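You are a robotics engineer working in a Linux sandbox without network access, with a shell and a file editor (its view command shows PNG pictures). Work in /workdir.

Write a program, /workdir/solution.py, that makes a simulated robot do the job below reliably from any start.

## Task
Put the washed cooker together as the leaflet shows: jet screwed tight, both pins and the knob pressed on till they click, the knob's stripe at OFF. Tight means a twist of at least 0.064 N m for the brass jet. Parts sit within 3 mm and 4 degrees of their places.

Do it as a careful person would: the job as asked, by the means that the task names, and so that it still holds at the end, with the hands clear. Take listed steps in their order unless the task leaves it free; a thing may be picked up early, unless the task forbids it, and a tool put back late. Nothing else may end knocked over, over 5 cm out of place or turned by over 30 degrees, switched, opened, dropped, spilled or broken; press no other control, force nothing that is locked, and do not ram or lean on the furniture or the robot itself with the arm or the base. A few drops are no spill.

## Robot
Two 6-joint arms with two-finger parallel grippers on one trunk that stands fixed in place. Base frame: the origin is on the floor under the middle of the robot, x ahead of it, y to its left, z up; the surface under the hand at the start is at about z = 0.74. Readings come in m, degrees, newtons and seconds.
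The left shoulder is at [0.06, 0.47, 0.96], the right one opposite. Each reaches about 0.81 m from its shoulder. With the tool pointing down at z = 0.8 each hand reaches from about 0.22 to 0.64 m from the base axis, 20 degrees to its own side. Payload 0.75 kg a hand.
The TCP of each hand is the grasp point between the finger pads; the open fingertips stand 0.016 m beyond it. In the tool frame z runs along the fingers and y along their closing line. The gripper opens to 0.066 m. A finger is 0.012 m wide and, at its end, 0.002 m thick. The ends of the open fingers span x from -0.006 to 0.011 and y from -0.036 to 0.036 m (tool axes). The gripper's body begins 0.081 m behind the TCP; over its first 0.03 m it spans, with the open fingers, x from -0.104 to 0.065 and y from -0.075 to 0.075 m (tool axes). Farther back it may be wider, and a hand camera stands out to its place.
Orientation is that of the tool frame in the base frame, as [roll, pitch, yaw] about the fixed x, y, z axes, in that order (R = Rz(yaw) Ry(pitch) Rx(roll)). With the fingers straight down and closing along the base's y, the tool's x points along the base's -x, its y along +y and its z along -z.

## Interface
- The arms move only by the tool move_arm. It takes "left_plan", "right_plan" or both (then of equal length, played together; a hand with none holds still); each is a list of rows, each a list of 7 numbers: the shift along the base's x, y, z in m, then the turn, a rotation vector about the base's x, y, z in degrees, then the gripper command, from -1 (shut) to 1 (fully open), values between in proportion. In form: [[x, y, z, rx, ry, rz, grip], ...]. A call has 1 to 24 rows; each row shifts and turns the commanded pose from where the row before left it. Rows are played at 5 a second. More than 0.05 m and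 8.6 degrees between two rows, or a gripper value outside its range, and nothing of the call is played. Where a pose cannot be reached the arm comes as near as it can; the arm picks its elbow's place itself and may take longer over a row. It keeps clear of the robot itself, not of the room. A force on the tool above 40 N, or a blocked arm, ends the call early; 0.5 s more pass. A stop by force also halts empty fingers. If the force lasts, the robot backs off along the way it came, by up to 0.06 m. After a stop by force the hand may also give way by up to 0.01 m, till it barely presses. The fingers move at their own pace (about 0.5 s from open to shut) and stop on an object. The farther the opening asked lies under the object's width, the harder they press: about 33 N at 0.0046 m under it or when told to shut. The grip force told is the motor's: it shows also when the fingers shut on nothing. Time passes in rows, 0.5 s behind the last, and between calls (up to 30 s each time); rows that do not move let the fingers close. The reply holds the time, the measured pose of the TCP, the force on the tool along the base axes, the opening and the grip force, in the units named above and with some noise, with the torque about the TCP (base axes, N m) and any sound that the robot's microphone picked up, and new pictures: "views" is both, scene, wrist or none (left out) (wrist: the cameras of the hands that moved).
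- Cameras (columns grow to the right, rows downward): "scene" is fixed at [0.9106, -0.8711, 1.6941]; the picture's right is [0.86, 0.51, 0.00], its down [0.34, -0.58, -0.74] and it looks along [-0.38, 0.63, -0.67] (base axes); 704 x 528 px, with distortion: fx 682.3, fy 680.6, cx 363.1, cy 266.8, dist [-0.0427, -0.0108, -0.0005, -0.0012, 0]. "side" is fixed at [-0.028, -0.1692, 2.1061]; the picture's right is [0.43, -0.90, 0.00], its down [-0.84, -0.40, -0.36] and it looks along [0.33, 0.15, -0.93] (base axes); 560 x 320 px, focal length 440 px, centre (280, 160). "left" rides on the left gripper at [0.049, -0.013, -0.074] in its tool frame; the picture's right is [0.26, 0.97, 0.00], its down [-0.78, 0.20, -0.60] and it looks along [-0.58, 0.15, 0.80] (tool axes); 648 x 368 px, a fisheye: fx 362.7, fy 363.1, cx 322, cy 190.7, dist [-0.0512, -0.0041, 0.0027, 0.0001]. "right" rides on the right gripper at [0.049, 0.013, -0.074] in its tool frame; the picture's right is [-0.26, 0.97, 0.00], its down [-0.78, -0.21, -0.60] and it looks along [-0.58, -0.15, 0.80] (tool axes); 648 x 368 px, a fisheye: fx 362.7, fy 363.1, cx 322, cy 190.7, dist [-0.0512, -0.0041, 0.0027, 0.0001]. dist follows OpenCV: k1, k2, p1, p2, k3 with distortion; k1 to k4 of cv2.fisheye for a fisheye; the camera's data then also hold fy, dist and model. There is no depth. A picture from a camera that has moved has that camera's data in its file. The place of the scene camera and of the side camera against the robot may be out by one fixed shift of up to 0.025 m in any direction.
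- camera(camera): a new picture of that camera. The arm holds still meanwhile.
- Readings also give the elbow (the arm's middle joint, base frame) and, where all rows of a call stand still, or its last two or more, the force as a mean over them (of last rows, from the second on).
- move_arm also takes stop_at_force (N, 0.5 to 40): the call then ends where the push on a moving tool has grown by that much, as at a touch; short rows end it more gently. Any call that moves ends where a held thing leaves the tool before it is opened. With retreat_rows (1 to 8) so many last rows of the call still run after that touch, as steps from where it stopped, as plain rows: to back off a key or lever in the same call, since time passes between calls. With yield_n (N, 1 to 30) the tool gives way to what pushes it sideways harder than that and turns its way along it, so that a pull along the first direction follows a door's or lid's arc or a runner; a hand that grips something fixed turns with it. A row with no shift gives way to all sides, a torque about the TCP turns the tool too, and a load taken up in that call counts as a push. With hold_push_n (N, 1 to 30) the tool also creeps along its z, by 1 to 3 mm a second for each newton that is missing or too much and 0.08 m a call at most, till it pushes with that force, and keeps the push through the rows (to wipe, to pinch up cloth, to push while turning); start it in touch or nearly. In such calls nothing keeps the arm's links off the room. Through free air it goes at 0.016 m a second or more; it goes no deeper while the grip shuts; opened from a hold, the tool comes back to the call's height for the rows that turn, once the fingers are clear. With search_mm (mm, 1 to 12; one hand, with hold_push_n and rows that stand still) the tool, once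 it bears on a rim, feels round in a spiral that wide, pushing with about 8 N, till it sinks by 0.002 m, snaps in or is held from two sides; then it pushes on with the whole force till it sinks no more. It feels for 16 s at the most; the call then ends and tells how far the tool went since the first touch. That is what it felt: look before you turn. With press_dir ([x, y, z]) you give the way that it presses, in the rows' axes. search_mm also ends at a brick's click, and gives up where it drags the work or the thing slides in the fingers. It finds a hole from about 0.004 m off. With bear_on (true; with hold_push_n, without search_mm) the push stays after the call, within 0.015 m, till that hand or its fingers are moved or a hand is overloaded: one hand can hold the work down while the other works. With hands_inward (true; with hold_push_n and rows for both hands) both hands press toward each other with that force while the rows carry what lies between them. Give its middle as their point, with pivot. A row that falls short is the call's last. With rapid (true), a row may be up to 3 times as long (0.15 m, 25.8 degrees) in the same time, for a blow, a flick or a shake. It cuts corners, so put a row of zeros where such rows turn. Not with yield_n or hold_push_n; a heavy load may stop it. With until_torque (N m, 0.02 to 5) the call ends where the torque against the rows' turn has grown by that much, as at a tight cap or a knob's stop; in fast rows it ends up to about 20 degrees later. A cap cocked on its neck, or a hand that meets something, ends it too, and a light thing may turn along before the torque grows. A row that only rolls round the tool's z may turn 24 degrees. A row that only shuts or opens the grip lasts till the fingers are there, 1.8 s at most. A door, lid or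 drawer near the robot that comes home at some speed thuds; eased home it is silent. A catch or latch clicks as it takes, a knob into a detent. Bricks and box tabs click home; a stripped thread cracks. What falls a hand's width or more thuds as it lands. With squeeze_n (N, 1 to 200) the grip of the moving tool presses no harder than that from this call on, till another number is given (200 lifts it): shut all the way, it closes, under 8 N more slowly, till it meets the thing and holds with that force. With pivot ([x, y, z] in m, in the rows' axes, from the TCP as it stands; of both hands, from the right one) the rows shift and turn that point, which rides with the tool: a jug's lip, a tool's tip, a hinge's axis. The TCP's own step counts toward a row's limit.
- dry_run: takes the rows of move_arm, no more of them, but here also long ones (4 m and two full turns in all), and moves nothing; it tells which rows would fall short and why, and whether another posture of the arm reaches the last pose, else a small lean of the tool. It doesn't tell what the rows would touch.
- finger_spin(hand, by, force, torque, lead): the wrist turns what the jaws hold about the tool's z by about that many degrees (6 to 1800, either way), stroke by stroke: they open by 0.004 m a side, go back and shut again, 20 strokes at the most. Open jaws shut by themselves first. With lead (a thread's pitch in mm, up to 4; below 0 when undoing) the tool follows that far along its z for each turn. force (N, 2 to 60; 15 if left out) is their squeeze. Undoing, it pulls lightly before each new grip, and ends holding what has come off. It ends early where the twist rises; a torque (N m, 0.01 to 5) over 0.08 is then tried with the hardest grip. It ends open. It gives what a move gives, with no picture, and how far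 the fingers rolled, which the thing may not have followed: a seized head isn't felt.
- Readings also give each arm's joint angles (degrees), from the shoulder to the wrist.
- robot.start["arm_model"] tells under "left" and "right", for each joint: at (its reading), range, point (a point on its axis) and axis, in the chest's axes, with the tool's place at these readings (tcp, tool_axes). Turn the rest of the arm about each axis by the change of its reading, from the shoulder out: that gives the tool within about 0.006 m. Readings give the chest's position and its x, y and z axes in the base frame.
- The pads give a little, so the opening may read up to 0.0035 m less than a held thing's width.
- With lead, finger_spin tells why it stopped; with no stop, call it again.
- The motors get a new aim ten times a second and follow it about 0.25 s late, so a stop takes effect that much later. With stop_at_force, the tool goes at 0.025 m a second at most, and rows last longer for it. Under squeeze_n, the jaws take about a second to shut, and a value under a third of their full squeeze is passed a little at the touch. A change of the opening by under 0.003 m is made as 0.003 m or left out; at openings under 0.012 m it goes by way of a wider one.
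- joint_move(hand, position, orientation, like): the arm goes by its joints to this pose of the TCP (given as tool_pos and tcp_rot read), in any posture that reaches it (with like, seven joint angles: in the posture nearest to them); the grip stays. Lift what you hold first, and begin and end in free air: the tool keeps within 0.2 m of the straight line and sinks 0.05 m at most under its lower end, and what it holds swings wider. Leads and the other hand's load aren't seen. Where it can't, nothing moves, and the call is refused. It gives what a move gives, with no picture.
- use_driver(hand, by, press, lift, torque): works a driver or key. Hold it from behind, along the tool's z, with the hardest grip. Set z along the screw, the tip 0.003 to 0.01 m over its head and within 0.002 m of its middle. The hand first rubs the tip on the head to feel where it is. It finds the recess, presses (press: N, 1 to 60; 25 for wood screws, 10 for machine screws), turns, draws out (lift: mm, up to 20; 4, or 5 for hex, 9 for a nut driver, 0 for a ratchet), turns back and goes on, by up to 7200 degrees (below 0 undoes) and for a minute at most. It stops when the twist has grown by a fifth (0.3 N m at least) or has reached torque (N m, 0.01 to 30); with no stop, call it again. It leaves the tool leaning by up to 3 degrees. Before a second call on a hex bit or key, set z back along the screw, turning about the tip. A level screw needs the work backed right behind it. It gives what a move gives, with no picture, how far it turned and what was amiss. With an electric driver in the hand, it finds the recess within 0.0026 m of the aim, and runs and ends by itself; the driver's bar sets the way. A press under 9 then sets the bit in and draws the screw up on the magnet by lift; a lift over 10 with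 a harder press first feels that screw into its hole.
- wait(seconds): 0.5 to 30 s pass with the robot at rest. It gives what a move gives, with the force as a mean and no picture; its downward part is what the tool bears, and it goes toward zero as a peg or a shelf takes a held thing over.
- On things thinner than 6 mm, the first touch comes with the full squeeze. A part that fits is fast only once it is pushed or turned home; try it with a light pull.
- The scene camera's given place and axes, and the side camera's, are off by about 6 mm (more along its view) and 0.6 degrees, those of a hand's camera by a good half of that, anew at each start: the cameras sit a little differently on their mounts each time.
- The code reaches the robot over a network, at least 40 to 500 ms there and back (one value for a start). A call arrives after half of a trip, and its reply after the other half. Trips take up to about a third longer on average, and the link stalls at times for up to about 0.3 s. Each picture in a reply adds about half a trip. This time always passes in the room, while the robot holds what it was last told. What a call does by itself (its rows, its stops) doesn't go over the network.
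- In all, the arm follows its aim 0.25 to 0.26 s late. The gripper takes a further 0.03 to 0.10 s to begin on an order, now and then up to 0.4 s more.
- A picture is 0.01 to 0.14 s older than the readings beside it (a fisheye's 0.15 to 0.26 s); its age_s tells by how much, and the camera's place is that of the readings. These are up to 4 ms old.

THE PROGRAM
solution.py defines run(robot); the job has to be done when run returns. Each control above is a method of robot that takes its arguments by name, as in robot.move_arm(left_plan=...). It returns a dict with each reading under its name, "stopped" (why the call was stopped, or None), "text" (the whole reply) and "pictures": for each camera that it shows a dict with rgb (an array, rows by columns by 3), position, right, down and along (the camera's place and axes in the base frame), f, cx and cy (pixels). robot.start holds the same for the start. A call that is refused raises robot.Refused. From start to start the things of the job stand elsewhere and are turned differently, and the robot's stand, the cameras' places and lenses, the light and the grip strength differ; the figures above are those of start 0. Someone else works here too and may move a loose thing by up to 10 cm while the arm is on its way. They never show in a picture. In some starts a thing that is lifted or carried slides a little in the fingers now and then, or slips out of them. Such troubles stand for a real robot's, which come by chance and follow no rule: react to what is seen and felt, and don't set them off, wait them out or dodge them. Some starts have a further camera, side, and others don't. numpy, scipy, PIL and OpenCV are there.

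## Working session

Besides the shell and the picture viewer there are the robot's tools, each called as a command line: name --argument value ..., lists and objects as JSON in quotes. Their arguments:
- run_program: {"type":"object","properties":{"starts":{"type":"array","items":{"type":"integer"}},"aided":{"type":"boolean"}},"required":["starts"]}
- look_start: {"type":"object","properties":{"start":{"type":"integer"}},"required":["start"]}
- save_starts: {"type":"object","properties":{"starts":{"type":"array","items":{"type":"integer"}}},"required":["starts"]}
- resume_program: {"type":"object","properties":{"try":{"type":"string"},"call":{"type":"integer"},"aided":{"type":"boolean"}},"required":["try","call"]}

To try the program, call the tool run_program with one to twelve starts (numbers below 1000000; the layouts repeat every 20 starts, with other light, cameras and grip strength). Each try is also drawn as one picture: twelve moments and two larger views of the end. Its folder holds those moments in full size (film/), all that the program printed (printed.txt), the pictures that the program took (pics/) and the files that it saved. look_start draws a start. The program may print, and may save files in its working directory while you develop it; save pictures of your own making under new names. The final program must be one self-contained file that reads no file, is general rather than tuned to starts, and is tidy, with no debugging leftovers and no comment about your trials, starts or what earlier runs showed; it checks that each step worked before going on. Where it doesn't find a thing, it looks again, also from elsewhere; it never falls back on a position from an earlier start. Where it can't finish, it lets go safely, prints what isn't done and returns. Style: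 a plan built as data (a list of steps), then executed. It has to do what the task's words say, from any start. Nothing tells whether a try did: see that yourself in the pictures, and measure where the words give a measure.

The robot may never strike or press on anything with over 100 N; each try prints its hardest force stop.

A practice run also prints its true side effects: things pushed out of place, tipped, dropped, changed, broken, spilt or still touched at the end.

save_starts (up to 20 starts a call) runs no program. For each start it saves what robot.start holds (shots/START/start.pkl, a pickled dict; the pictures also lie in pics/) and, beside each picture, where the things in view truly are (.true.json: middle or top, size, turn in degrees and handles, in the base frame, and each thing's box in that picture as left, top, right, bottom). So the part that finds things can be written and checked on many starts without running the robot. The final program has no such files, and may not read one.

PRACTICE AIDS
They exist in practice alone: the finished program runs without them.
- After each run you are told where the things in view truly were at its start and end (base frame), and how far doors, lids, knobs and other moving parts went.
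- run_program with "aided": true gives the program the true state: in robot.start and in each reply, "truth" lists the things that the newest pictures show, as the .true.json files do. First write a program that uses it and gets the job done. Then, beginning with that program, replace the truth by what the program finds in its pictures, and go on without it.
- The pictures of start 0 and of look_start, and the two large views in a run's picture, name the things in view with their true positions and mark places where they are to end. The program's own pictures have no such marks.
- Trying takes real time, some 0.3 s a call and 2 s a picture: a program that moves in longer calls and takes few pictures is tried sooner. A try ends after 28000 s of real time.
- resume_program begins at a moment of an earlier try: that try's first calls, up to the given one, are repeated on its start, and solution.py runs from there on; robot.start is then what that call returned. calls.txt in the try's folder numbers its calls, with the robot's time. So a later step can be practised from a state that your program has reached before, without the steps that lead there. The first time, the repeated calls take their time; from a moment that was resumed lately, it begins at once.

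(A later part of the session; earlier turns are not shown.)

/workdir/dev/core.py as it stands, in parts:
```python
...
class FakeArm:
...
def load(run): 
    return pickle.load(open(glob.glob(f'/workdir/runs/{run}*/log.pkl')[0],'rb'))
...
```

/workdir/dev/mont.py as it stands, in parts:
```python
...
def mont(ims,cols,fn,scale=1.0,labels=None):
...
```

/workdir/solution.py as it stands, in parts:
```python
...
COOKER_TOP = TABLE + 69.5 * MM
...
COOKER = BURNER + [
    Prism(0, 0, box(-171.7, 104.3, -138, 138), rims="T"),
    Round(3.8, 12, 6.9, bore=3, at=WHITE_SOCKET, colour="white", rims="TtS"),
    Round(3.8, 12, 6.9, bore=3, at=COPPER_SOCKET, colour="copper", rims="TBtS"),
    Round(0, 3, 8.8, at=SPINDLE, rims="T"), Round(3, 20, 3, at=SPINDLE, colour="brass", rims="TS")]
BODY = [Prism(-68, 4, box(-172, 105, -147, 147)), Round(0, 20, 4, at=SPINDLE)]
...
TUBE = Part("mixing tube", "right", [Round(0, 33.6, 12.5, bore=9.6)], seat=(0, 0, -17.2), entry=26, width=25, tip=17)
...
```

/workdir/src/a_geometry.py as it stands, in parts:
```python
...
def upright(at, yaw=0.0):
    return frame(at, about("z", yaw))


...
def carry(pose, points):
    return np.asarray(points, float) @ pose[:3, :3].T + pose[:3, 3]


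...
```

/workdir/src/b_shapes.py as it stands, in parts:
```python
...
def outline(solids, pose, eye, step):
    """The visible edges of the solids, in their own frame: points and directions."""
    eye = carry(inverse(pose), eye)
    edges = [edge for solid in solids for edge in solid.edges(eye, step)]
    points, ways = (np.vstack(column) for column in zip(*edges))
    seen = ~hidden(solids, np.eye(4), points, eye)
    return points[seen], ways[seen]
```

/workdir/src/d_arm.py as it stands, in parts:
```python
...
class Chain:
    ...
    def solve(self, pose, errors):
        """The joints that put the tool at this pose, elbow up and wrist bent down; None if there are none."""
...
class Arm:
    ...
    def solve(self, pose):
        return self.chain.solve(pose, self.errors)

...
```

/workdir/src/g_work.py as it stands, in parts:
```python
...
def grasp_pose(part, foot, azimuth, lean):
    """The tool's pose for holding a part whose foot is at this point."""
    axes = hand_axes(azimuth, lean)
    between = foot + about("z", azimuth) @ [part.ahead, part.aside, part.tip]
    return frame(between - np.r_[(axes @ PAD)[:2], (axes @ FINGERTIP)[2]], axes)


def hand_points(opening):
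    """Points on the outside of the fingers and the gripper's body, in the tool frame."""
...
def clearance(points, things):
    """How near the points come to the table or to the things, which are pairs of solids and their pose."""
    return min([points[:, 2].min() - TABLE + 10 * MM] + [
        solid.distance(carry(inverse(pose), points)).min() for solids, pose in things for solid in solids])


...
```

```bash
cd /workdir && cat dev/x0.py dev/x1.py dev/core.py dev/p1.py dev/show.py dev/z.py dev/mont.py dev/lay.py
```

```text
import pickle, time, sys
np.set_printoptions(suppress=True, linewidth=200, precision=1)
SHORT={'spare cooker body':'body','mixing tube':'tube','burner head':'head','brass burner crown':'crown','burner cap':'cap','drip ring':'ring','spare pan support':'supp','knob collar':'collar','brass jet':'jet','spare cooker knob':'knob','spark pin':'spark','flame sensor':'sensor','pin block':'block','pan support tray':'trayL','burner tray':'trayR','cooker leaflet':'leaf'}
TRUTH={}; LOG=[]
_f=open('log.txt','w')
def log(*a): print(*a,file=_f,flush=True)
def note(reply):
    for t in reply.get('truth',[]) or []: TRUTH[SHORT.get(t['name'],t['name'])]=t
class Spy:
    def __init__(s,r): s.r=r; s.start=r.start; s.Refused=r.Refused; s.n=0; note(r.start)
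    def __getattr__(s,k):
        def f(**kw):
            out=getattr(s.r,k)(**kw); s.n+=1; note(out); s.last=out
            if out.get('stopped'): log('  call',s.n,k,'STOP',out['stopped'])
            snd={a:b for a,b in out.items() if 'sound' in a or 'heard' in a}
            if snd: log('  call',s.n,snd)
            return out
        return f
def keep(view,tag,arm,**kw):
    LOG.append(dict(tag=tag,side=arm.side,pic=view.picture,joints=view.joints,tool=view.tool,pose=view.pose,open=view.opening,truth=dict(TRUTH),**kw))
MOVES=[]
_play=Arm.play
def _logged(self,route,push=None,**o):
    r=_play(self,route,push,**o)
    MOVES.append(dict(side=self.side,n=self.robot.n,goal=self.goal,order=self.order,drag=self.drag,joints=self.joints,push=self.push,F=self.force,T=self.torque,open=self.opening,rows=len(route),text=self.reply['text']))
    return r
Arm.play=_logged
def dump(): pickle.dump(LOG,open('log.pkl','wb')); pickle.dump(MOVES,open('moves.pkl','wb'))
def checkpoint(robot,arms,name,**extra):
    st={s:{k:v for k,v in a.__dict__.items() if k not in('robot','chain','survey','reply')} for s,a in arms.items()}
    sv={s:(a.survey.sightings,a.survey.cooker) for s,a in arms.items() if hasattr(a,'survey')}
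    pickle.dump((robot.n,robot.start,st,sv,dict(TRUTH),extra),open(f'cp_{name}.pkl','wb')); log('checkpoint',name,'call',robot.n); print('checkpoint',name,'call',robot.n)
def restore(robot,run,name):
    import glob
    n,start,st,sv,T,extra=pickle.load(open(glob.glob(f'/workdir/runs/{run}*/cp_{name}.pkl')[0],'rb')); robot.n=n; robot.start=start; TRUTH.update(T); arms={}
    for s in st:
        a=arms[s]=Arm.__new__(Arm); a.__dict__.update(st[s]); a.robot=robot; a.chain=Chain(start['arm_model'][s],np.array(start['chest position']))
        if s in sv: a.survey=Survey(a); a.survey.sightings,a.survey.cooker=sv[s]
    return arms,extra
def mm(g): return np.r_[g[:3]*1e3,g[3:]/DEG]
def park(arm):
    s=1 if arm.side=='left' else -1
    arm.move(frame([0.33,s*0.40,0.97],hand_axes(-s*15)))
def setup(robot,sides=('right','left'),verbose=True):
    arms={s:Arm(robot,s) for s in ('right','left')}
    for s in sides:
        arm=arms[s]; park(arms['left' if s=='right' else 'right'])
        arm.move(arm.viewpoint(WORK_PLACE,.3)); vs=[]
        for o in (20,66):
            arm.set_grip(o*MM); vs.append(arm.look()); keep(vs[-1],'fingers',arm)
        m=arm.mount; arm.mount,sh=fit_mount(vs,arm.mount); log(s,'mount',gap(m,arm.mount)[:3]*1e3,round(sh,2))
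        S=arm.survey=Survey(arm)
        for view,fit in S.calibrate():
            keep(view,'cooker',arm,fit=(fit.pose,fit.information,fit.matched,fit.share))
            g=gap(S.cooker,fit.pose); log(s,int(fit.matched),round(fit.share,2),g[:3]*1e3,g[3:]/DEG)
        log('errors',arm.errors[:9]/DEG,arm.errors[9:12]*1e3,arm.errors[12:]/DEG,'chi',np.sqrt((S.misses[:-15].reshape(-1,6)**2).mean(1)))
    LOG.append(dict(tag='calib',cooker={s:arms[s].survey.cooker for s in sides},errors={s:a.errors for s,a in arms.items()},mount={s:a.mount for s,a in arms.items()},n=robot.n))
    return arms
def tcooker():
    t=TRUTH['body']; return upright([*t['centre'][:2],COOKER_TOP],t['yaw']+90)@frame([24.7*MM,0,0])
def tpose(n):
    t=TRUTH[n]; return upright([t['centre'][0],t['centre'][1],t['centre'][2]-t['size'][2]/2],t['yaw']+90)

NAME={'jet':JET,'tube':TUBE,'sensor':SENSOR,'spark':SPARK,'head':HEAD,'crown':CROWN,'cap':CAP,'ring':RING,'collar':COLLAR,'knob':KNOB,'supp':SUPPORT}
def own(arm,n):
    t=TRUTH[n]; return arm.survey.cooker@inverse(tcooker())@upright([*t['centre'][:2],t['foot_top_z'][0]],t['yaw']+90)
def rel(n):
    t=TRUTH[n]; p=carry(inverse(tcooker()),[*t['centre'][:2],t['foot_top_z'][0]]); return f"{n} truth in cooker {p*1e3} top {(t['foot_top_z'][1]-COOKER_TOP)*1e3:.1f} yaw {t['yaw']-TRUTH['body']['yaw']} tilt {t['tilt']}"
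def state(arm,tag=''):
    log(f'  [{arm.robot.n}]',tag,'miss',mm(gap(arm.chain.pose(arm.goal,arm.errors),arm.tool)),'F',arm.force,'T',np.round(arm.torque*100),'open',round(arm.opening*1e3,1),arm.reply[arm.side+'_finger_force'])
DONE=set()
def things(arm,but):
    return [(BODY,arm.survey.cooker)]+[(p.solids,own(arm,m)) for m,p in NAME.items() if m!=but and m in TRUTH]
def xpick(arm,n,lean,azimuth=None,squeeze=200):
    part=NAME[n]; P=own(arm,n); mid=P[:3,3]+UP*part.height/2; arm.grip=min(66*MM,part.width+20*MM)
    az=choose_azimuth(arm,part,P,lean,arm.grip,things(arm,n)) if azimuth is None else azimuth; log(n,'azimuth',az,arm.azimuth(mid))
    pose=arm.viewpoint(mid,.24 if n in('ring','supp') else .17,0,0)
    up=max(pose[2,3],.90); arm.move(shifted(arm.tool,UP*max(0,up-arm.tool[2,3])),shifted(pose,UP*(up-pose[2,3])),pose); arm.rest(); v=arm.look()
    fit=locate([v],part,own(arm,n),8*MM); keep(v,n,arm,at=fit.pose); log(n,'look1',mm(gap(own(arm,n),fit.pose)),round(fit.share,2))
    if part.period: az=yaw_of(fit.pose)+round((az-yaw_of(fit.pose))/min(part.period,180))*min(part.period,180)
    G=grasp_pose(part,fit.pose[:3,3],az,lean); H=shifted(G,UP*(part.height-part.tip+6*MM))
    arm.move(shifted(H,UP*.025)); arm.settle(H,1*MM); state(arm,'hover'); v2=arm.look()
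    fit=fit_shape([v,v2],part.solids,fit.pose,spread(3,3,2,.3,.3,4 if part.period else 0)); keep(v2,n,arm,at=fit.pose); log(n,'look2',mm(gap(own(arm,n),fit.pose)),round(fit.share,2))
    G=grasp_pose(part,fit.pose[:3,3],az,lean); arm.move(G,step=2.5*MM); state(arm,'down')
    v3=arm.look(); f3=fit_shape([v3],part.solids,fit.pose,spread(2,2,2,.3,.3,0)); keep(v3,n,arm,at=f3.pose); log(n,'look3',mm(gap(fit.pose,f3.pose)),round(f3.share,2))
    arm.set_grip(0,squeeze_n=squeeze); arm.rest(4); state(arm,'closed'); held=inverse(arm.tool)@fit.pose; held[1,3]=(inverse(G)@fit.pose)[1,3]
    arm.move(shifted(G,UP*.03),step=8*MM); arm.move(shifted(G,UP*(.865-fit.pose[2,3]))); arm.rest(); state(arm,'lifted')
    v4=arm.look(); keep(v4,n+' held',arm,held=held); f4=fit_shape([v4],part.solids,arm.tool@held,spread(1,1,1,2,2,2 if part.period else 0)); log(n,'held',mm(gap(arm.tool@held,f4.pose)),round(f4.share,2),'truth',mm(gap(arm.tool@held,own(arm,n)))[:3],TRUTH[n]['tilt'])
    return held
def over(arm,part,held,height,azimuth,off=(0,0)):
    """tool pose with the held part upright, its foot `height` over its seat"""
    foot=carry(arm.survey.cooker,part.seat)+[off[0],off[1],height]; G=inverse(held)
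    return upright(foot,azimuth-heading(G[:3,1])+90)@G
def down(n): return np.array([0,0,-n,0,0,0.])
def foot(arm,part,held):
    seat=carry(arm.survey.cooker,part.seat); return about('z',arm.azimuth(seat)).T@((arm.tool@held)[:3,3]-seat)*1e3
def land(arm,part,held,az,entry,depth=4,need=1.8,capture=.9,tries=12,n=None):
    seat=carry(arm.survey.cooker,part.seat); R=about('z',arm.azimuth(seat))
    arm.settle(over(arm,part,held,(entry+3)*MM,az),.9*MM,3); state(arm,'settled')
    grid=lattice(.25,3,3,0); belief=np.exp(-((grid/[1,.7,1])**2).sum(1)/2)
    for k in range(tries):
        gain=[(belief*np.exp(-((grid-g)**2).sum(1)/capture**2)).sum() for g in grid]; aim=grid[np.argmax(gain)]
        o=(R@(aim-[.4,0,0]))[:2]*MM
        arm.swoop(over(arm,part,held,(entry+.3)*MM,az,o),over(arm,part,held,(entry-depth)*MM,az,o)); f=foot(arm,part,held)
        log('  try',k,'aim',aim[:2],'foot',f,rel(n) if n else '')
        if f[2]<entry-need: return True
        for back in (0,1): belief*=1-.7*np.exp(-(np.linalg.norm((grid-f+[back,0,0])[:,:2],axis=1)/capture)**4)
        arm.move(over(arm,part,held,(entry+5)*MM,az,o),step=4*MM)
    return False
def xscrew(arm,held,lean,squeeze=10,strokes=50):
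    seat=carry(arm.survey.cooker,JET.seat); az=arm.azimuth(seat)
    axis=np.r_[(arm.tool@held)[:2,3],seat[2]+3*MM]
    def at(a): return grasp_pose(JET,axis,az+a,lean)
    h=(arm.tool@held)[2,3]-seat[2]; off=(axis-seat)[:2]
    arm.move(*[over(arm,JET,held,h-1*MM,az+a,off) for a in range(23,-31,-7)],over(arm,JET,held,h-1*MM,az-30,off))
    for k in range(strokes):
        arm.grip=24*MM; arm.play([arm.goal]*2+arm.route([at(a) for a in np.linspace(-30,30,10)[1:]],25*MM)); y0=TRUTH['jet']['yaw']; m=mm(gap(at(30),arm.tool))[:3]
        arm.grip=0; arm.rest(3,squeeze_n=squeeze); o=[arm.opening]; T=[]; F=[]
        for a in (30,0):
            arm.move(*[at(a-b) for b in (6,12,18,24,30)]); o.append(arm.opening); T.append(arm.torque[2]*100); F.append(arm.reply['right_finger_force'])
        log(k,arm.robot.n,'back',m,'open',np.array(o)*1e3,'T',np.round(T),F,'turned',wrap(TRUTH['jet']['yaw']-y0),TRUTH['jet']['foot_top_z'],'miss',mm(gap(at(-30),arm.tool)))
        if max(o[1:])>13.9*MM and k>10: return at
def xlean(arm,n,az=None):
    part=NAME[n]; seat=carry(arm.survey.cooker,part.seat); az=arm.azimuth(seat) if az is None else az
    return next(l for l in range(0,50,2) if all(arm.reaches(grasp_pose(part,seat+h*UP,az,l)) for h in (0,.05)))
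def xhover(arm,n,held,az=None,clear=12):
    part=NAME[n]; seat=carry(arm.survey.cooker,part.seat); az=arm.azimuth(seat) if az is None else az
    H=over(arm,part,held,part.entry+clear*MM,az); up=max(0,COOKER_TOP+.05-(H@held)[2,3])
    arm.move(shifted(H,UP*up)); arm.move(H,step=10*MM); arm.rest(); v=arm.look(); keep(v,n+' hover',arm,held=held)
    f4=fit_shape([v],part.solids,arm.tool@held,spread(1,1,1,2,2,2 if part.period else 0)); log(n,'held',mm(gap(arm.tool@held,f4.pose)),round(f4.share,2),'truth',mm(gap(arm.tool@held,own(arm,n)))[:3],TRUTH[n]['tilt'])
    v.blockers=[(part.solids,arm.tool@held)]
    fit=fit_shape([v],COOKER,arm.survey.cooker,spread(4,4,1,.3,.3,1),(8,6,4,3,2,2)); log('cooker refit',mm(gap(arm.survey.cooker,fit.pose)),int(fit.matched),round(fit.share,2))
    if fit.share>.4: arm.survey.cooker=upright([*fit.pose[:2,3],COOKER_TOP],yaw_of(fit.pose))
    return az
def xlower(arm,n,held,az,heights,o=(0,0)):
    part=NAME[n]
    for h in heights:
        arm.move(over(arm,part,held,h*MM,az,o),step=1.5*MM); log('   h',h,'foot',foot(arm,part,held),'F',arm.force,rel(n),round(arm.opening*1e3,1))
def xrelease(arm,n):
    part=NAME[n]; arm.set_grip(min(66*MM,part.width+14*MM)); log('released',rel(n)); arm.move(shifted(arm.tool,UP*.05),step=8*MM); arm.rest(); keep(arm.look(),n+' done',arm); log('left',rel(n),TRUTH['body']['centre'])
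def resight(arm):
    arm.move(shifted(arm.tool,UP*max(0,.9-arm.tool[2,3]))); arm.move(arm.viewpoint(arm.survey.cooker[:3,3],.22)); arm.rest(); v=arm.look()
    fit=fit_shape([v],COOKER,arm.survey.cooker,spread(6,6,1,.3,.3,2),(12,10,8,6,4,3,2,2)); log('cooker resight',mm(gap(arm.survey.cooker,fit.pose)),int(fit.matched),round(fit.share,2))
    arm.survey.cooker=upright([*fit.pose[:2,3],COOKER_TOP],yaw_of(fit.pose))
def heard(arm):
    return [l for l in arm.reply['text'].split('\n') if not l.startswith(('left','right','chest','t:'))]

def run(robot):
    robot=Spy(robot)
    try:
        arms=setup(robot)
        for side in ('left','right'):
            arm=arms[side]; s=1 if side=='left' else -1; park(arms['left' if s<0 else 'right'])
            for x,y in ((.42,.24),(.42,.42),(.60,.42),(.60,.24)):
                arm.move(arm.viewpoint(np.array([x,s*y,TABLE]),.36,-9)); arm.rest(); keep(arm.look(),'survey',arm)
            for n,part in NAME.items():
                if part.side==side and n in TRUTH:
                    P=own(arm,n); pose=arm.viewpoint(P[:3,3]+UP*part.height/2,.26 if n in('ring','supp') else .18)
                    if pose is None: log('no viewpoint',n); continue
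                    arm.move(shifted(pose,UP*.03),pose); arm.rest(); keep(arm.look(),n,arm)
    finally: dump()
import glob,sys,pickle
sys.path.insert(0,'/workdir/dev')
for _f in sorted(glob.glob('/workdir/src/*.py')): exec(compile(open(_f).read(),_f,'exec'))
from mont import mont
from lay import truth,short
np.set_printoptions(suppress=True,linewidth=200,precision=2)
def dots(im,px,k,col=(255,0,0),r=.7):
    for p in px:
        if np.all(abs(p)<2000): cv2.circle(im,tuple(int(a) for a in ((p+.5)*k-.5)*16),int(16*r),col,-1,cv2.LINE_AA,4)
def draw(view,items,k=2,crop=None):
    im=cv2.resize(view.rgb,None,fx=k,fy=k,interpolation=cv2.INTER_CUBIC)
    for (solids,pose),col in zip(items,[(255,0,0),(0,255,0),(0,0,255),(255,0,255),(0,255,255)]*5):
        P=carry(pose,edges_of(solids)(view,pose)[0]); dots(im,view.project(P[view.sees(P)]),k,col)
    if crop is not None:
        c=(view.project(crop[0])*k).astype(int); h=int(crop[1]*k); im=np.pad(im,((h,h),(h,h),(0,0)))
        c=np.clip(c,0,[im.shape[1]-2*h,im.shape[0]-2*h]); im=im[c[1]:c[1]+2*h,c[0]:c[0]+2*h]
    return im
def told(pic): return frame(pic['position'],squared_up([pic[k] for k in ("right", "down", "along")]).T)
def true_cooker(t):
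    P=upright([t['centre'][0],t['centre'][1],COOKER_TOP],t['yaw']+90); return P@frame([24.7*MM,0,0])
class FakeArm:
    def __init__(s,side,start=0):
        d=pickle.load(open(f'/workdir/shots/{start%20}/start.pkl','rb')); s.side=side
        s.chain=Chain(d['arm_model'][side],np.array(d['chest position'])); s.errors=np.zeros(15)
def load(run): 
    return pickle.load(open(glob.glob(f'/workdir/runs/{run}*/log.pkl')[0],'rb'))
def mkview(l,pose=None,tool=None):
    v=View(l['pic'],l['pose'] if pose is None else pose); v.tool=l['tool'] if tool is None else tool; v.joints=l['joints']; v.opening=l['open']; v.mask_fingers(v.tool,v.opening); return v
from rimfit import *
np.set_printoptions(precision=1)
def pics(r): return [l for l in LL(r) if 'pic' in l and l['tag'] not in('cooker','fingers')]
def slip_basis(tool,pose,sig):
    basis=np.kron(np.eye(2),tool[:3,:3]); lever=pose[:3,3]-carry(tool,PAD)
    basis[:3,3:]=np.cross(tool[:3,:3].T,lever).T
    return basis*sig
ims=[];lab=[]
for r,idx,n in (('022',9,'sensor'),('022',10,'sensor'),('024',0,'sensor'),('024',1,'sensor'),('024',6,'spark'),('024',7,'spark'),('024',8,'spark'),('025',0,'spark'),('025',1,'spark')):
    l=pics(r)[idx]; part=NAME[n]; v=View(l['pic'],l['pose']); P=l['tool']@l['held']
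    if 'mask' in sys.argv: v=mkview(l)
    o=''
    for sig in (spread(.5,.4,.5,.7,5,0),spread(2,.4,2,.7,5,0)):
        f=fit_shape([v],part.solids,P,slip_basis(l['tool'],P,sig),(8,6,4,3,2,2)); g=gap(inverse(l['tool'])@P,inverse(l['tool'])@f.pose)
        o+=f' | {g[:3]*1e3} {g[3:]/DEG} tilt {tilt_of(f.pose):.1f} {f.matched:.0f} {f.share:.2f}'
    print(r,l['tag'],'truth',l['truth'][n]['tilt'],o)
    v.rgb=(255*(v.rgb/255.)**.7).astype(np.uint8); ims.append(draw(v,[(part.solids,f.pose)],3.2,(carry(P,[0,0,.016]),62))[::-1,::-1]); lab.append(l['tag'])
mont(ims,5,'../tmp/a.png',1,labels=lab)
from core import *
NAME={'jet':JET,'tube':TUBE,'sensor':SENSOR,'spark':SPARK,'head':HEAD,'crown':CROWN,'cap':CAP,'ring':RING,'collar':COLLAR,'knob':KNOB,'supp':SUPPORT}
L=[l for l in load(sys.argv[1]) if 'pic' in l and l['tag'] not in('cooker','fingers')]
if len(sys.argv)>2: L=eval('L['+sys.argv[2]+']')
ims=[]
for l in L:
    v=mkview(l); v.rgb=(255*(v.rgb/np.percentile(v.rgb,99.5)).clip(0,1)**.75).astype(np.uint8); n=l['tag'].split()[0]
    items=[(NAME[n].solids,v.tool@l['held'])] if 'held' in l and n in NAME else []
    ims.append(draw(v,items,1.4)[0:400,170:730][::-1,::-1])
mont(ims,min(4,len(ims)),'/workdir/tmp/a.png',.8,labels=[l['tag'] for l in L])
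from core import *
NAME={'jet':JET,'tube':TUBE,'sensor':SENSOR,'spark':SPARK,'head':HEAD,'crown':CROWN,'cap':CAP,'ring':RING,'collar':COLLAR,'knob':KNOB,'supp':SUPPORT}
L=[l for l in load(sys.argv[1]) if 'pic' in l and l['tag'] not in('cooker','fingers')]
L=[L[int(i)] for i in sys.argv[2].split(',')]; h=int(sys.argv[3]) if len(sys.argv)>3 else 70
ims=[]
for l in L:
    v=mkview(l); v.rgb=(255*(v.rgb/np.percentile(v.rgb,99.5)).clip(0,1)**.75).astype(np.uint8); n=l['tag'].split()[0]
    items=[(NAME[n].solids,v.tool@l['held'])] if 'held' in l and n in NAME else []
    items+=[(NAME[n].solids,l['at'])] if 'at' in l else []
    items+=[(COOKER,l['cooker'])] if 'cooker' in l else []
    c=l['at'][:3,3]+.01*UP if 'at' in l else carry(v.tool,[0.003,0,.018])
    ims.append(draw(v,items,300/h,(c,h))[::-1,::-1])
mont(ims,min(3,len(ims)),'/workdir/tmp/a.png',.8,labels=[l['tag'] for l in L])
import pickle,sys,cv2,numpy as np
def mont(ims,cols,fn,scale=1.0,labels=None):
    ims=[cv2.resize(i,None,fx=scale,fy=scale,interpolation=cv2.INTER_CUBIC if scale>1 else cv2.INTER_AREA) if scale!=1 else i.copy() for i in ims]
    H=max(i.shape[0] for i in ims); W=max(i.shape[1] for i in ims)
    out=np.zeros((H*((len(ims)+cols-1)//cols),W*cols,3),np.uint8)
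    for k,i in enumerate(ims):
        i=np.ascontiguousarray(i)
        if labels is not None: cv2.putText(i,str(labels[k]),(3,14),0,.5,(255,0,255),1,cv2.LINE_AA)
        out[k//cols*H:k//cols*H+i.shape[0],k%cols*W:k%cols*W+i.shape[1]]=i
    cv2.imwrite(fn,out[...,::-1])
import pickle,cv2,numpy as np,json
short={'spare cooker body':'body','mixing tube':'tube','burner head':'head','brass burner crown':'crown','burner cap':'cap','drip ring':'ring','spare pan support':'supp','knob collar':'collar','brass jet':'jet','spare cooker knob':'knob','spark pin':'spark','flame sensor':'sensor','pin block':'block','pan support tray':'trayL','burner tray':'trayR','cooker leaflet':'leaf'}
def truth(s):
    T={}
    for c in ['scene','left','right','side']:
        try:
            for t in json.load(open(f'/workdir/shots/{s}/pics/000_{c}.true.json'))['things']: T[short.get(t['name'],t['name'])]=t
        except FileNotFoundError: pass
    return T
if __name__=='__main__':
  for grp,ref in ((['body','trayR','trayL','leaf'],None),(['head','crown','cap','jet','tube','ring'],'trayR'),(['block','spark','sensor','knob','collar','supp'],'trayL')):
    print(grp)
    for s in range(20):
        T=truth(s); o=f'{s:2d} '
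        for n in grp:
            if n not in T: o+=' '*20; continue
            c=np.array(T[n]['centre']); y=T[n]['yaw']
            if ref:
                a=np.radians(T[ref]['yaw']+90); d=c-T[ref]['centre']
                c=np.array([d[0]*np.cos(a)+d[1]*np.sin(a),-d[0]*np.sin(a)+d[1]*np.cos(a),c[2]])
            o+=f'|{c[0]*1000:4.0f} {c[1]*1000:4.0f} {c[2]*1000:3.0f} {y:4.0f} '
        print(o)
  print(set(n for s in range(20) for n in truth(s)))
  for n in short.values(): print(n,set(tuple(truth(s)[n]['size']) for s in range(20) if n in truth(s)))
```

View /workdir/start0/pics/000_scene.png

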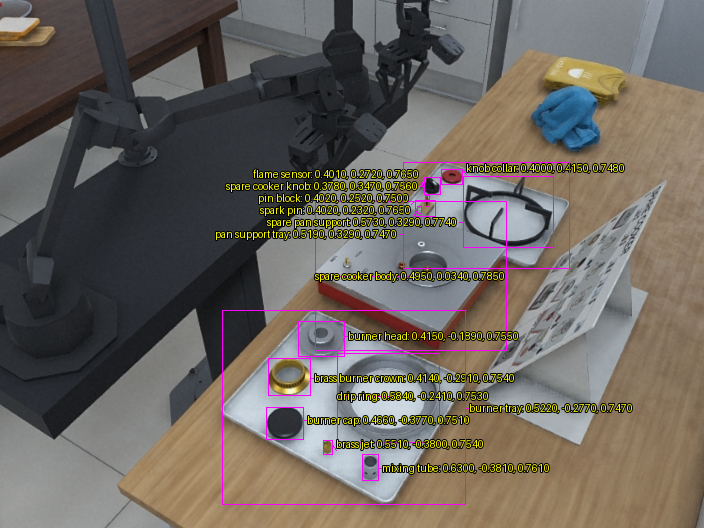

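```bash
cd /workdir && ls runs | tail -40 && ls runs/028_start17 && python3 dev/lay.py | head -40; cat dev/d2.py dev/s2.py
```

```text
002_start1
003_start0
004_start10
005_start2
006_start9
007_start9
008_start9
009_start9
010_start9
011_start9
012_start0
013_start0
014_start0
015_start0
016_start0
017_start0
018_start0
019_start0
020_start0
021_start0
022_start0
023_start0
024_start0
025_start0
026_start0
027_start0
028_start13
028_start17
028_start18
028_start5
calls.txt
film
film.png
log.pkl
log.txt
moves.pkl
pics
printed.txt
solution.py
['body', 'trayR', 'trayL', 'leaf']
 0 | 495   34 785  -93 | 522 -277 747  -91 | 519  329 747  -89                     
 1 | 490   25 785  -90 | 516 -278 747  -91 | 494  327 747  -88                     
 2 | 410  -58 785  -90 | 408 -378 747  -89 | 402  240 747  -89 | 704 -139 873  -85 
 3 | 450  -29 785  -88 | 448 -339 747  -88 | 456  277 747  -88                     
 4 | 480   24 785  -88 | 516 -274 747  -90 | 511  314 747  -90                     
 5 | 510  -20 785  -90 | 510 -330 747 -102 | 501  291 747  -90                     
 6 | 468  -12 785  -89 | 445 -335 747  -86 | 449  286 747  -88                     
 7 | 436  -15 785  -93 | 454 -336 747  -88 | 437  284 747  -90                     
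 8 | 456  -25 785  -94 | 460 -330 747  -90 | 455  307 747  -84 | 767   80 873  -91 
 9 | 431  -29 785  -92 | 410 -330 747  -90 | 413  281 747  -88 | 718  -49 873  -92 
10 | 408   28 785  -88 | 418 -285 747  -90 | 418  335 747  -89 | 715  110 873  -87 
11 | 436   29 785  -94 | 461 -290 747  -88 | 450  342 747  -90 | 745   91 873  -89 
12 | 465   70 785  -89 | 456 -240 747  -87 | 462  368 747  -93                     
13 | 491  -70 785  -90 | 503 -388 747  -88 | 497  226 747  -94                     
14 | 472  -22 785  -89 | 439 -338 747  -89 | 449  287 747  -91                     
15 | 442   35 785  -88 | 451 -285 747  -85 | 449  333 747  -88                     
16 | 442   25 785  -91 | 467 -285 747  -90 | 438  337 747  -90                     
17 | 471  -24 785  -86 | 460 -330 747  -90 | 454  296 747  -83                     
18 | 477   28 785   -3 | 460 -280 747  -90 | 446  351 747  -85                     
19 | 477   38 785  -92 | 510 -280 747  -90 | 516  339 747  -91                     
['head', 'crown', 'cap', 'jet', 'tube', 'ring']
 0 |-109   86 755  -91 |-108  -16 754  -91 | -54 -101 751  -91 |  31 -102 754   89 | 110 -102 761  -91 |  61   37 753  -91 
 1 |-109   85 755  -91 |-108  -17 754  -91 | -54 -102 751  -91 |  31 -103 754   89 | 143  -99 761   32 |  61   36 753  -91 
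 2 |-107   87 755  -89 |-108  -15 754  -89 | -55 -101 751  -89 |  30 -103 754   91 | 110 -103 761  -89 |  63   36 753  -89 
 3 |-108   86 755  -88 |-109  -16 754  -88 | -56 -101 751  -88 |  29 -103 754   92 | 122 -104 761 -129 |  61   36 753  -88 
 4 |-108   86 755  -90 |-108  -16 754  -90 | -55 -101 751  -90 |  30 -103 754   90 | 110 -103 761  -90 |  62   36 753  -90 
 5 |-108   86 755 -102 |-108  -16 754 -102 | -55 -101 751 -102 |  30 -103 754   78 | 258  -48 757  168 |  62   36 753 -102 
 6 |-107   87 755  -86 |-107  -15 754  -86 | -55 -100 751  -86 |  30 -103 754   94 | 127 -109 761   63 |  63   36 753  -86 
 7 |-108   85 755  -88 |-108  -16 754  -88 | -55 -101 751  -88 |  30 -103 754   92 | 110 -103 761  -88 |  62   36 753  -88 
 8 |-108   86 755  -90 |-108  -16 754  -90 | -55 -101 751  -90 |  30 -103 754   90 | 110 -103 761  -90 |  62   36 753  -90 
 9 |-108   86 755  -90 |-108  -16 754  -90 | -55 -101 751  -90 |  30 -103 754   90 |  77  -97 761    0 |  62   36 753  -90 
10 |-108   86 755  -90 |-108  -16 754  -90 | -56 -101 751  -90 |  29 -103 754   90 | 109 -103 761  -90 |  62   36 753  -90 
11 |-108   87 755  -88 |-109  -15 754  -88 | -56 -100 751  -88 |  29 -103 754   92 | 109 -103 761  -88 |  62   36 753  -88 
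12 |-108   86 755  -87 |-108  -16 754  -87 | -54 -101 751  -87 |  31 -104 754   93 |  97 -103 761    4 |  62   36 753  -87 
13 |-108   86 755  -88 |-108  -16 754  -88 | -55 -101 751  -88 |  30 -102 754   92 | 111 -102 761  -88 |  62   37 753  -88 
14 |-109   86 755  -89 |-108  -16 754  -89 | -56 -101 751  -89 |  29 -104 754   91 | 109 -103 761  -89 |  62   36 753  -89 
15 |-108   87 755  -85 |-109  -16 754  -85 | -56 -101 751  -85 |  29 -103 754   95 | 108 -104 761  -85 |  61   36 753  -85 
16 |-108   86 755  -90 |-108  -16 754  -90 | -55 -101 751  -90 |  30 -103 754   90 | 110 -103 761  -90 |  62   36 753  -90 
17 |-108   86 755  -90 |-108  -16 754  -90 | -55 -101 751  -90 |  30 -103 754   90 | 200 -107 752   84 |  62   36 753  -90 
from rimfit import *
ims=[];lab=[]
for r in sys.argv[1].split(','):
    L=LL(r); C=[x for x in L if x['tag']=='calib'][0]
    for side in ('left','right'):
        ls=[l for l in L if l['tag']=='survey' and l['side']==side]; vs=[mkview(l) for l in ls]
        for v in vs: v.blockers=[(BODY,C['cooker'][side])]
        for n,part in NAME.items():
            if part.side!=side or n not in sys.argv[2:]: continue
            P=ownp(L,[l for l in L if l['tag']==n][0],n); o=[]
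            for v in vs:
                f=spot(v,part,upright([.5,.33 if side=='left' else -.33,part.stands]),.35); e=flat(f.pose[:3,3]-P[:3,3])*1e3; o.append(round(f.merit,2)*(1 if e<12 else -1))
                if e>12 and f.merit>.42: ims.append(draw(v,[(part.solids,f.pose)],2.5,(f.pose[:3,3],50))[::-1,::-1]); lab.append(f'{r[9:]} {n} {f.merit:.2f}')
            print(r,n,np.array(o).tolist())
mont(ims,7,'../tmp/a.png',1,labels=lab)
from core import *
NAME={'jet':JET,'tube':TUBE,'sensor':SENSOR,'spark':SPARK,'head':HEAD,'crown':CROWN,'cap':CAP,'ring':RING,'collar':COLLAR,'knob':KNOB,'supp':SUPPORT}
def ownp(L,l,n):
    C=[x for x in L if x['tag']=='calib'][0]; T=l['truth']; t=T[n]
    return C['cooker'][l['side']]@inverse(true_cooker(T['body']))@upright([*t['centre'][:2],t['foot_top_z'][0]],t['yaw']+90)
if __name__=='__main__':
  ims=[];lab=[]
  for n in sys.argv[1:]:
    for r in ('028_start17','028_start5','028_start13','028_start18'):
        L=load(r)
        for l in L:
            if l['tag']==n:
                v=mkview(l); P=ownp(L,l,n); part=NAME[n]; size=max(l['truth'][n]['size'])
                h=size*.7*363/np.linalg.norm(v.eye-P[:3,3])+8
                v.rgb=(255*(v.rgb/255.)**.8).astype(np.uint8)
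                ims.append(draw(v,[],200/h,(P[:3,3]+UP*part.height/2,h))[::-1,::-1]); lab.append(n+r[9:])
  mont(ims,4,'../tmp/a.png',1,labels=lab)
```

```bash
cd /workdir && python3 - <<'E'
import sys; sys.path.insert(0,'dev')
from mont import mont
import pickle
ims=[pickle.load(open(f'shots/{s}/start.pkl','rb'))['pictures']['scene']['rgb'][100:528,180:704] for s in (5,13,17,18,2,12)]
mont(ims,3,'tmp/a.png',1,labels=[5,13,17,18,2,12])
E
python3 dev/lay.py | sed -n 42,66p; python3 - <<'E'
import json
for t in json.load(open('/workdir/shots/0/pics/000_scene.true.json'))['things']: print(t)
E
```

```text
19 |-108   86 755  -90 |-108  -16 754  -90 | -55 -101 751  -90 |  30 -103 754   90 | 110 -103 761  -90 |  62   36 753  -90 
['block', 'spark', 'sensor', 'knob', 'collar', 'supp']
 0 |-118  -75 750  -89 |-119  -95 765   91 |-119  -55 765   91 |-141   20 756 -121 |-117   88 748  -89 |  54   -1 774  -89 
 1 |-118  -76 750  -88 |-117  -96 765   92 |-117  -56 765   92 |-118   13 756  -88 |-118   87 748  -88 |  38   28 774   14 
 2 |-118  -74 750  -89 |-118  -94 765   91 |-118  -54 765   91 |-118   15 756  -89 |-117   89 748  -89 |  44   18 774  165 
 3 |-119  -75 750  -88 |-118  -95 765   92 |-119  -55 765   92 |-119   14 756  -88 |-128   79 748  -20 |  42   12 774   12 
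 4 |-118  -75 750  -90 |-118  -95 765   90 |-118  -55 765   90 |-118   14 756  -90 |-113  100 748   69 |  54    0 774  -90 
 5 |-118  -74 750  -90 |-118  -94 765   90 |-118  -54 765   90 |-118   15 756  -90 |-117   89 748  -90 |  45   23 774  102 
 6 |-118  -76 750  -88 |-117  -96 765   92 |-118  -56 765   92 | -82   26 756 -172 |-119   87 748  -88 |  54    0 774  -88 
 7 |-118  -75 750  -90 |-118  -95 765   90 |-118  -55 765   90 |-118   14 756  -90 |-118   88 748  -90 |  26   -7 774   -1 
 8 |-117  -75 750  -84 |-118  -95 765   96 |-117  -55 765   96 |-118   14 756  -84 |-118   88 748  -84 |  53  -27 774 -164 
 9 |-117  -76 750  -88 |-116  -96 765   92 |-117  -56 765   92 |-118   13 756  -88 |-118   87 748  -88 |  54    1 774  -88 
10 |-118  -75 750  -89 |-119  -95 765   91 |-118  -55 765   91 |-142    7 756  160 |-118   88 748  -89 |  54   -1 774  -89 
11 |-118  -76 750  -90 |-117  -96 765   90 |-118  -56 765   90 |-130    5 756  163 |-118   87 748  -90 |  54    0 774  -90 
12 |-118  -74 750  -93 |-118  -94 765   87 |-118  -54 765   87 |-118   15 756  -93 |-131   90 748   33 |  51  -24 774 -170 
13 |-118  -75 750  -94 |-119  -96 765   86 |-118  -55 765   86 |-118   14 756  -94 |-118   88 748  -94 |  38   27 774   86 
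14 |-119  -74 750  -91 |-118  -94 765   89 |-118  -54 765   89 |-118   15 756  -91 |-119   89 748  -91 |  54   -0 774  -91 
15 |-118  -75 750  -88 |-118  -95 765   92 |-118  -55 765   92 |-118   14 756  -88 | -88   99 748  -76 |  54   -1 774  -88 
16 |-117  -76 750  -90 |-117  -96 765   90 |-118  -56 765   90 |-139    8 756   87 |-118   87 748  -90 |  54    0 774  -90 
17 |-118  -75 750  -83 |-118  -95 765   97 |-118  -55 765   97 |-136   17 756 -173 |-107   84 748  -38 |  54   -1 774  -83 
18 |-117  -76 750  -85 |-117  -96 765   95 |-117  -56 765   95 | -88   -5 756   -4 |-111   94 748  -68 |  54    0 774  -85 
19 |-119  -74 750  -91 |-118  -94 765   89 |-118  -54 765   89 |-118   15 756  -91 |-118   89 748  -91 |  54   -0 774  -91 
{'block', 'supp', 'head', 'body', 'trayR', 'tube', 'knob', 'collar', 'sensor', 'cap', 'jet', 'spark', 'leaf', 'ring', 'trayL', 'crown'}
body {(0.276, 0.294, 0.09)}
tube {(0.025, 0.025, 0.034)}
{'name': 'spare cooker body', 'centre': [0.495, 0.034, 0.785], 'size': [0.276, 0.294, 0.09], 'yaw': -93.0, 'tilt': 0, 'foot_top_z': [0.74, 0.829], 'box': [315, 201, 506, 350]}
{'name': 'mixing tube', 'centre': [0.63, -0.381, 0.761], 'size': [0.025, 0.025, 0.034], 'yaw': -91.0, 'tilt': 0, 'foot_top_z': [0.744, 0.778], 'box': [362, 454, 378, 480]}
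{'name': 'burner head', 'centre': [0.415, -0.189, 0.755], 'size': [0.084, 0.084, 0.023], 'yaw': -91.0, 'tilt': 0, 'foot_top_z': [0.744, 0.767], 'box': [298, 321, 344, 356]}
{'name': 'brass burner crown', 'centre': [0.414, -0.291, 0.754], 'size': [0.074, 0.074, 0.021], 'yaw': -91.0, 'tilt': 0, 'foot_top_z': [0.744, 0.765], 'box': [268, 358, 310, 395]}
{'name': 'burner cap', 'centre': [0.466, -0.377, 0.751], 'size': [0.059, 0.059, 0.015], 'yaw': -91.0, 'tilt': 0, 'foot_top_z': [0.744, 0.759], 'box': [266, 407, 303, 439]}
{'name': 'drip ring', 'centre': [0.584, -0.241, 0.753], 'size': [0.174, 0.174, 0.018], 'yaw': -91.0, 'tilt': 0, 'foot_top_z': [0.744, 0.762], 'box': [337, 353, 439, 442]}
{'name': 'spare pan support', 'centre': [0.573, 0.329, 0.774], 'size': [0.198, 0.198, 0.06], 'yaw': -89.0, 'tilt': 0, 'foot_top_z': [0.744, 0.804], 'box': [463, 176, 553, 247]}
{'name': 'knob collar', 'centre': [0.4, 0.415, 0.748], 'size': [0.05, 0.05, 0.009], 'yaw': -89.0, 'tilt': 0, 'foot_top_z': [0.744, 0.753], 'box': [441, 169, 462, 184]}
{'name': 'brass jet', 'centre': [0.551, -0.38, 0.754], 'size': [0.015, 0.015, 0.02], 'yaw': 89.0, 'tilt': 0, 'foot_top_z': [0.744, 0.764], 'box': [323, 440, 332, 454]}
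{'name': 'spare cooker knob', 'centre': [0.378, 0.347, 0.756], 'size': [0.038, 0.038, 0.025], 'yaw': -121.0, 'tilt': 0, 'foot_top_z': [0.744, 0.769], 'box': [424, 177, 440, 194]}
{'name': 'spark pin', 'centre': [0.402, 0.232, 0.765], 'size': [0.01, 0.01, 0.032], 'yaw': 91.0, 'tilt': 0, 'foot_top_z': [0.749, 0.781], 'box': [417, 206, 421, 213]}
{'name': 'flame sensor', 'centre': [0.401, 0.272, 0.765], 'size': [0.009, 0.009, 0.032], 'yaw': 91.0, 'tilt': 0, 'foot_top_z': [0.749, 0.781], 'box': [425, 195, 429, 206]}
{'name': 'pin block', 'centre': [0.402, 0.252, 0.75], 'size': [0.068, 0.028, 0.012], 'yaw': -89.0, 'tilt': 0, 'foot_top_z': [0.744, 0.756], 'box': [415, 200, 435, 216]}
{'name': 'pan support tray', 'centre': [0.519, 0.329, 0.747], 'size': [0.26, 0.33, 0.014], 'yaw': -89.0, 'tilt': 0, 'foot_top_z': [0.74, 0.754], 'box': [403, 162, 569, 268]}
{'name': 'burner tray', 'centre': [0.522, -0.277, 0.747], 'size': [0.28, 0.33, 0.014], 'yaw': -91.0, 'tilt': 0, 'foot_top_z': [0.74, 0.754], 'box': [222, 310, 465, 504]}
```

View /workdir/tmp/a.png

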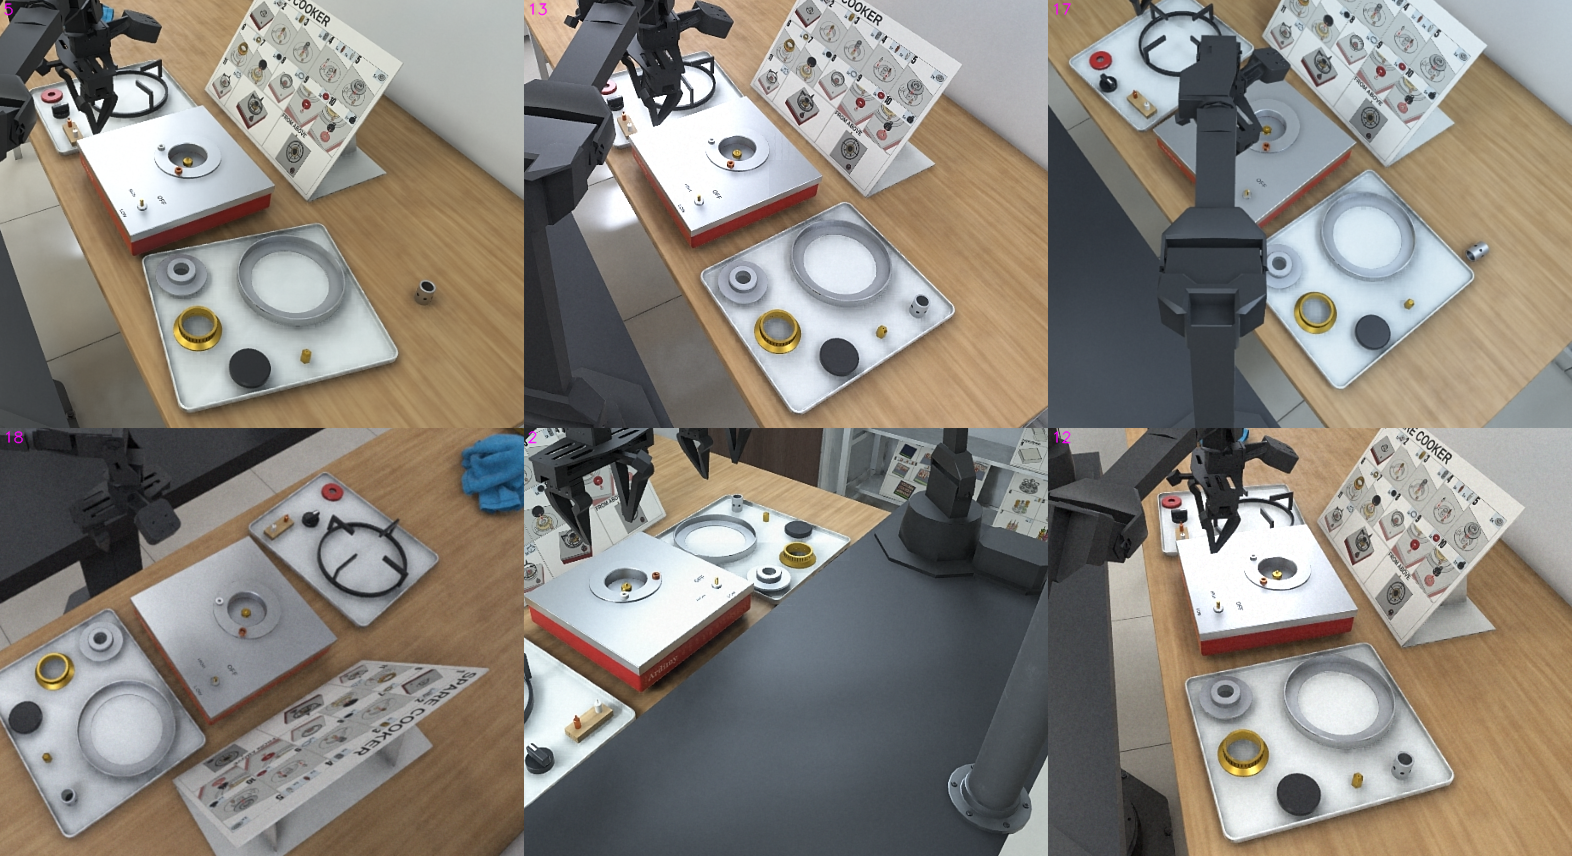

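```bash
cd /workdir/dev && cat > t7.py <<'E'
from core import *
import time
a=FakeArm('right'); a.solve=lambda p: a.chain.solve(p,a.errors)
G=grasp_pose(TUBE,np.array([.5,-.1,.8]),30,20)
t=time.time(); [a.solve(G) for _ in range(100)]; print('solve',(time.time()-t)*10,'ms')
C=upright([.5,0,COOKER_TOP]); th=[(BODY+COOKER,C)]+[(p.solids,C) for p in PARTS[:5]]
P=hand_points(.04); print(P.shape)
t=time.time(); [clearance(carry(G,P),th) for _ in range(100)]; print('clear',(time.time()-t)*10,'ms')
t=time.time(); [outline(COOKER,C,np.array([.4,0,1.]),.002) for _ in range(10)]; print('outline',(time.time()-t)*100,'ms')
E
python3 t7.py; time python3 d2.py 028_start17 jet tube sensor; grep -n "snap\|pop\|heard" ../runs/02[2-7]*/log.txt | head; cat ../runs/021*/log.txt | tail -32 | cut -c1-220
```

```text
solve 1.1874985694885254 ms
(427, 3)
clear 2.062084674835205 ms
outline 2.7948617935180664 ms
028_start17 sensor [0.8, 0.7, -0.15, -0.17]
028_start17 jet [-0.55, -0.54, -0.16, -0.14]
028_start17 tube [-0.67, -0.49, -0.24, -0.61]
../runs/022_start0/log.txt:44:  call 257 {'heard': 'snap'}
../runs/022_start0/log.txt:45:  push 6 foot [-0.9 -0.1  0.7] F [-5.7  8.   7.5] sensor truth in cooker [-38.8 -35.8   6.5] top 39.5 yaw 177.0 tilt 8 ['heard: snap'] 7.6
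../runs/023_start0/log.txt:2:  call 257 {'heard': 'snap'}
../runs/023_start0/log.txt:3:  push 6 foot [-1.1  0.2  0.2] F [-4.1  6.8  7.9] sensor truth in cooker [-38.9 -34.8  10.5] top 44.5 yaw 177.0 tilt 9 ['heard: snap'] 7.6
../runs/023_start0/log.txt:23:  call 279 {'heard': 'pop'}
../runs/023_start0/log.txt:24:  pull 18 foot [14.6  1.3 33.1] F [ 4.1 -4.9 -2.1] sensor truth in cooker [-38.9 -34.8  10.5] top 44.5 yaw 177.0 tilt 9 ['heard: pop'] 7.6 [0.495, 0.034, 0.785]
../runs/024_start0/log.txt:2:  call 258 {'heard': 'snap'}
../runs/024_start0/log.txt:3:  push 6 foot [-1.1  0.1  0.5] F [-4.3  6.   7.6] sensor truth in cooker [-37.8 -35.7   6.5] top 39.5 yaw 117.0 tilt 7 ['heard: snap'] 7.6
../runs/025_start0/log.txt:4:  call 311 {'heard': 'snap'}
../runs/025_start0/log.txt:5:  push 9 foot [0.5 0.2 0. ] F [1.5 1.1 7.1] spark truth in cooker [-36.7  37.4   7.5] top 39.5 yaw 183.0 tilt 0 ['heard: snap'] 9.0
right_tool_pos: [0.5267, 0.0332, 0.8229]
right_tcp_rot: [-174.4, 41.6, -158.9]
right_contact_force: [-3.2, -8.4, -0.5]
right_torque: [0.16, -0.07, 0.07]
right_opening: 0.0119
right_finger_force: 32.7
right_joint angles: [54.6, 61.4, 0.0, 44.1, -37.3, 47.4, 54.7]
right_elbow: [0.229, -0.232, 1.0508]
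right joints allow a turn about the tool's z of: [120.0, -230.0]
chest position: [0.0002, 0.0001, 0.9602]
chest axes: [[1.0, 0.0, -0.0002], [0.0, 1.0, -0.0001], [0.0002, 0.0001, 1.0]]
11 254 sq 33 back [ 1.5 -0.4 -0.3] open [13.3 13.2 12.2 11.6 11.8 11.8 12.  12.  11.8 11.6 11.3] T [ 3. -4.  5. 15. 18. 31. 29. 11. 17. 13.] turned [0.0, 2.0, 2.0, 2.0, 0.0, 0.0, 0.0, 0.0, 0.0, 0.0] lag [ 0.2 -0.  -0.   
t: 412.1
left_tool_pos: [0.3273, 0.4194, 0.9694]
left_tcp_rot: [175.1, -1.5, 168.0]
left_contact_force: [-0.8, -0.1, -0.3]
left_torque: [0.03, -0.02, 0.01]
left_opening: 0.0657
left_finger_force: 0.1
left_joint angles: [14.3, -12.4, 0.0, 121.4, -5.1, 72.9, 3.8]
left_elbow: [0.0541, 0.4711, 1.2659]
right_tool_pos: [0.5264, 0.0317, 0.8218]
right_tcp_rot: [-174.5, 41.7, -159.0]
right_contact_force: [-2.3, -8.1, -1.3]
right_torque: [0.12, -0.12, 0.13]
right_opening: 0.0113
right_finger_force: 33.3
right_joint angles: [54.5, 61.0, 0.0, 45.0, -37.7, 46.8, 55.3]
right_elbow: [0.229, -0.2329, 1.0529]
right joints allow a turn about the tool's z of: [120.0, -230.0]
chest position: [0.0003, 0.0001, 0.9602]
chest axes: [[1.0, 0.0, -0.0002], [0.0, 1.0, -0.0001], [0.0002, 0.0001, 1.0]]
real	0m4.504s
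user	0m4.533s
sys	0m0.132s
```

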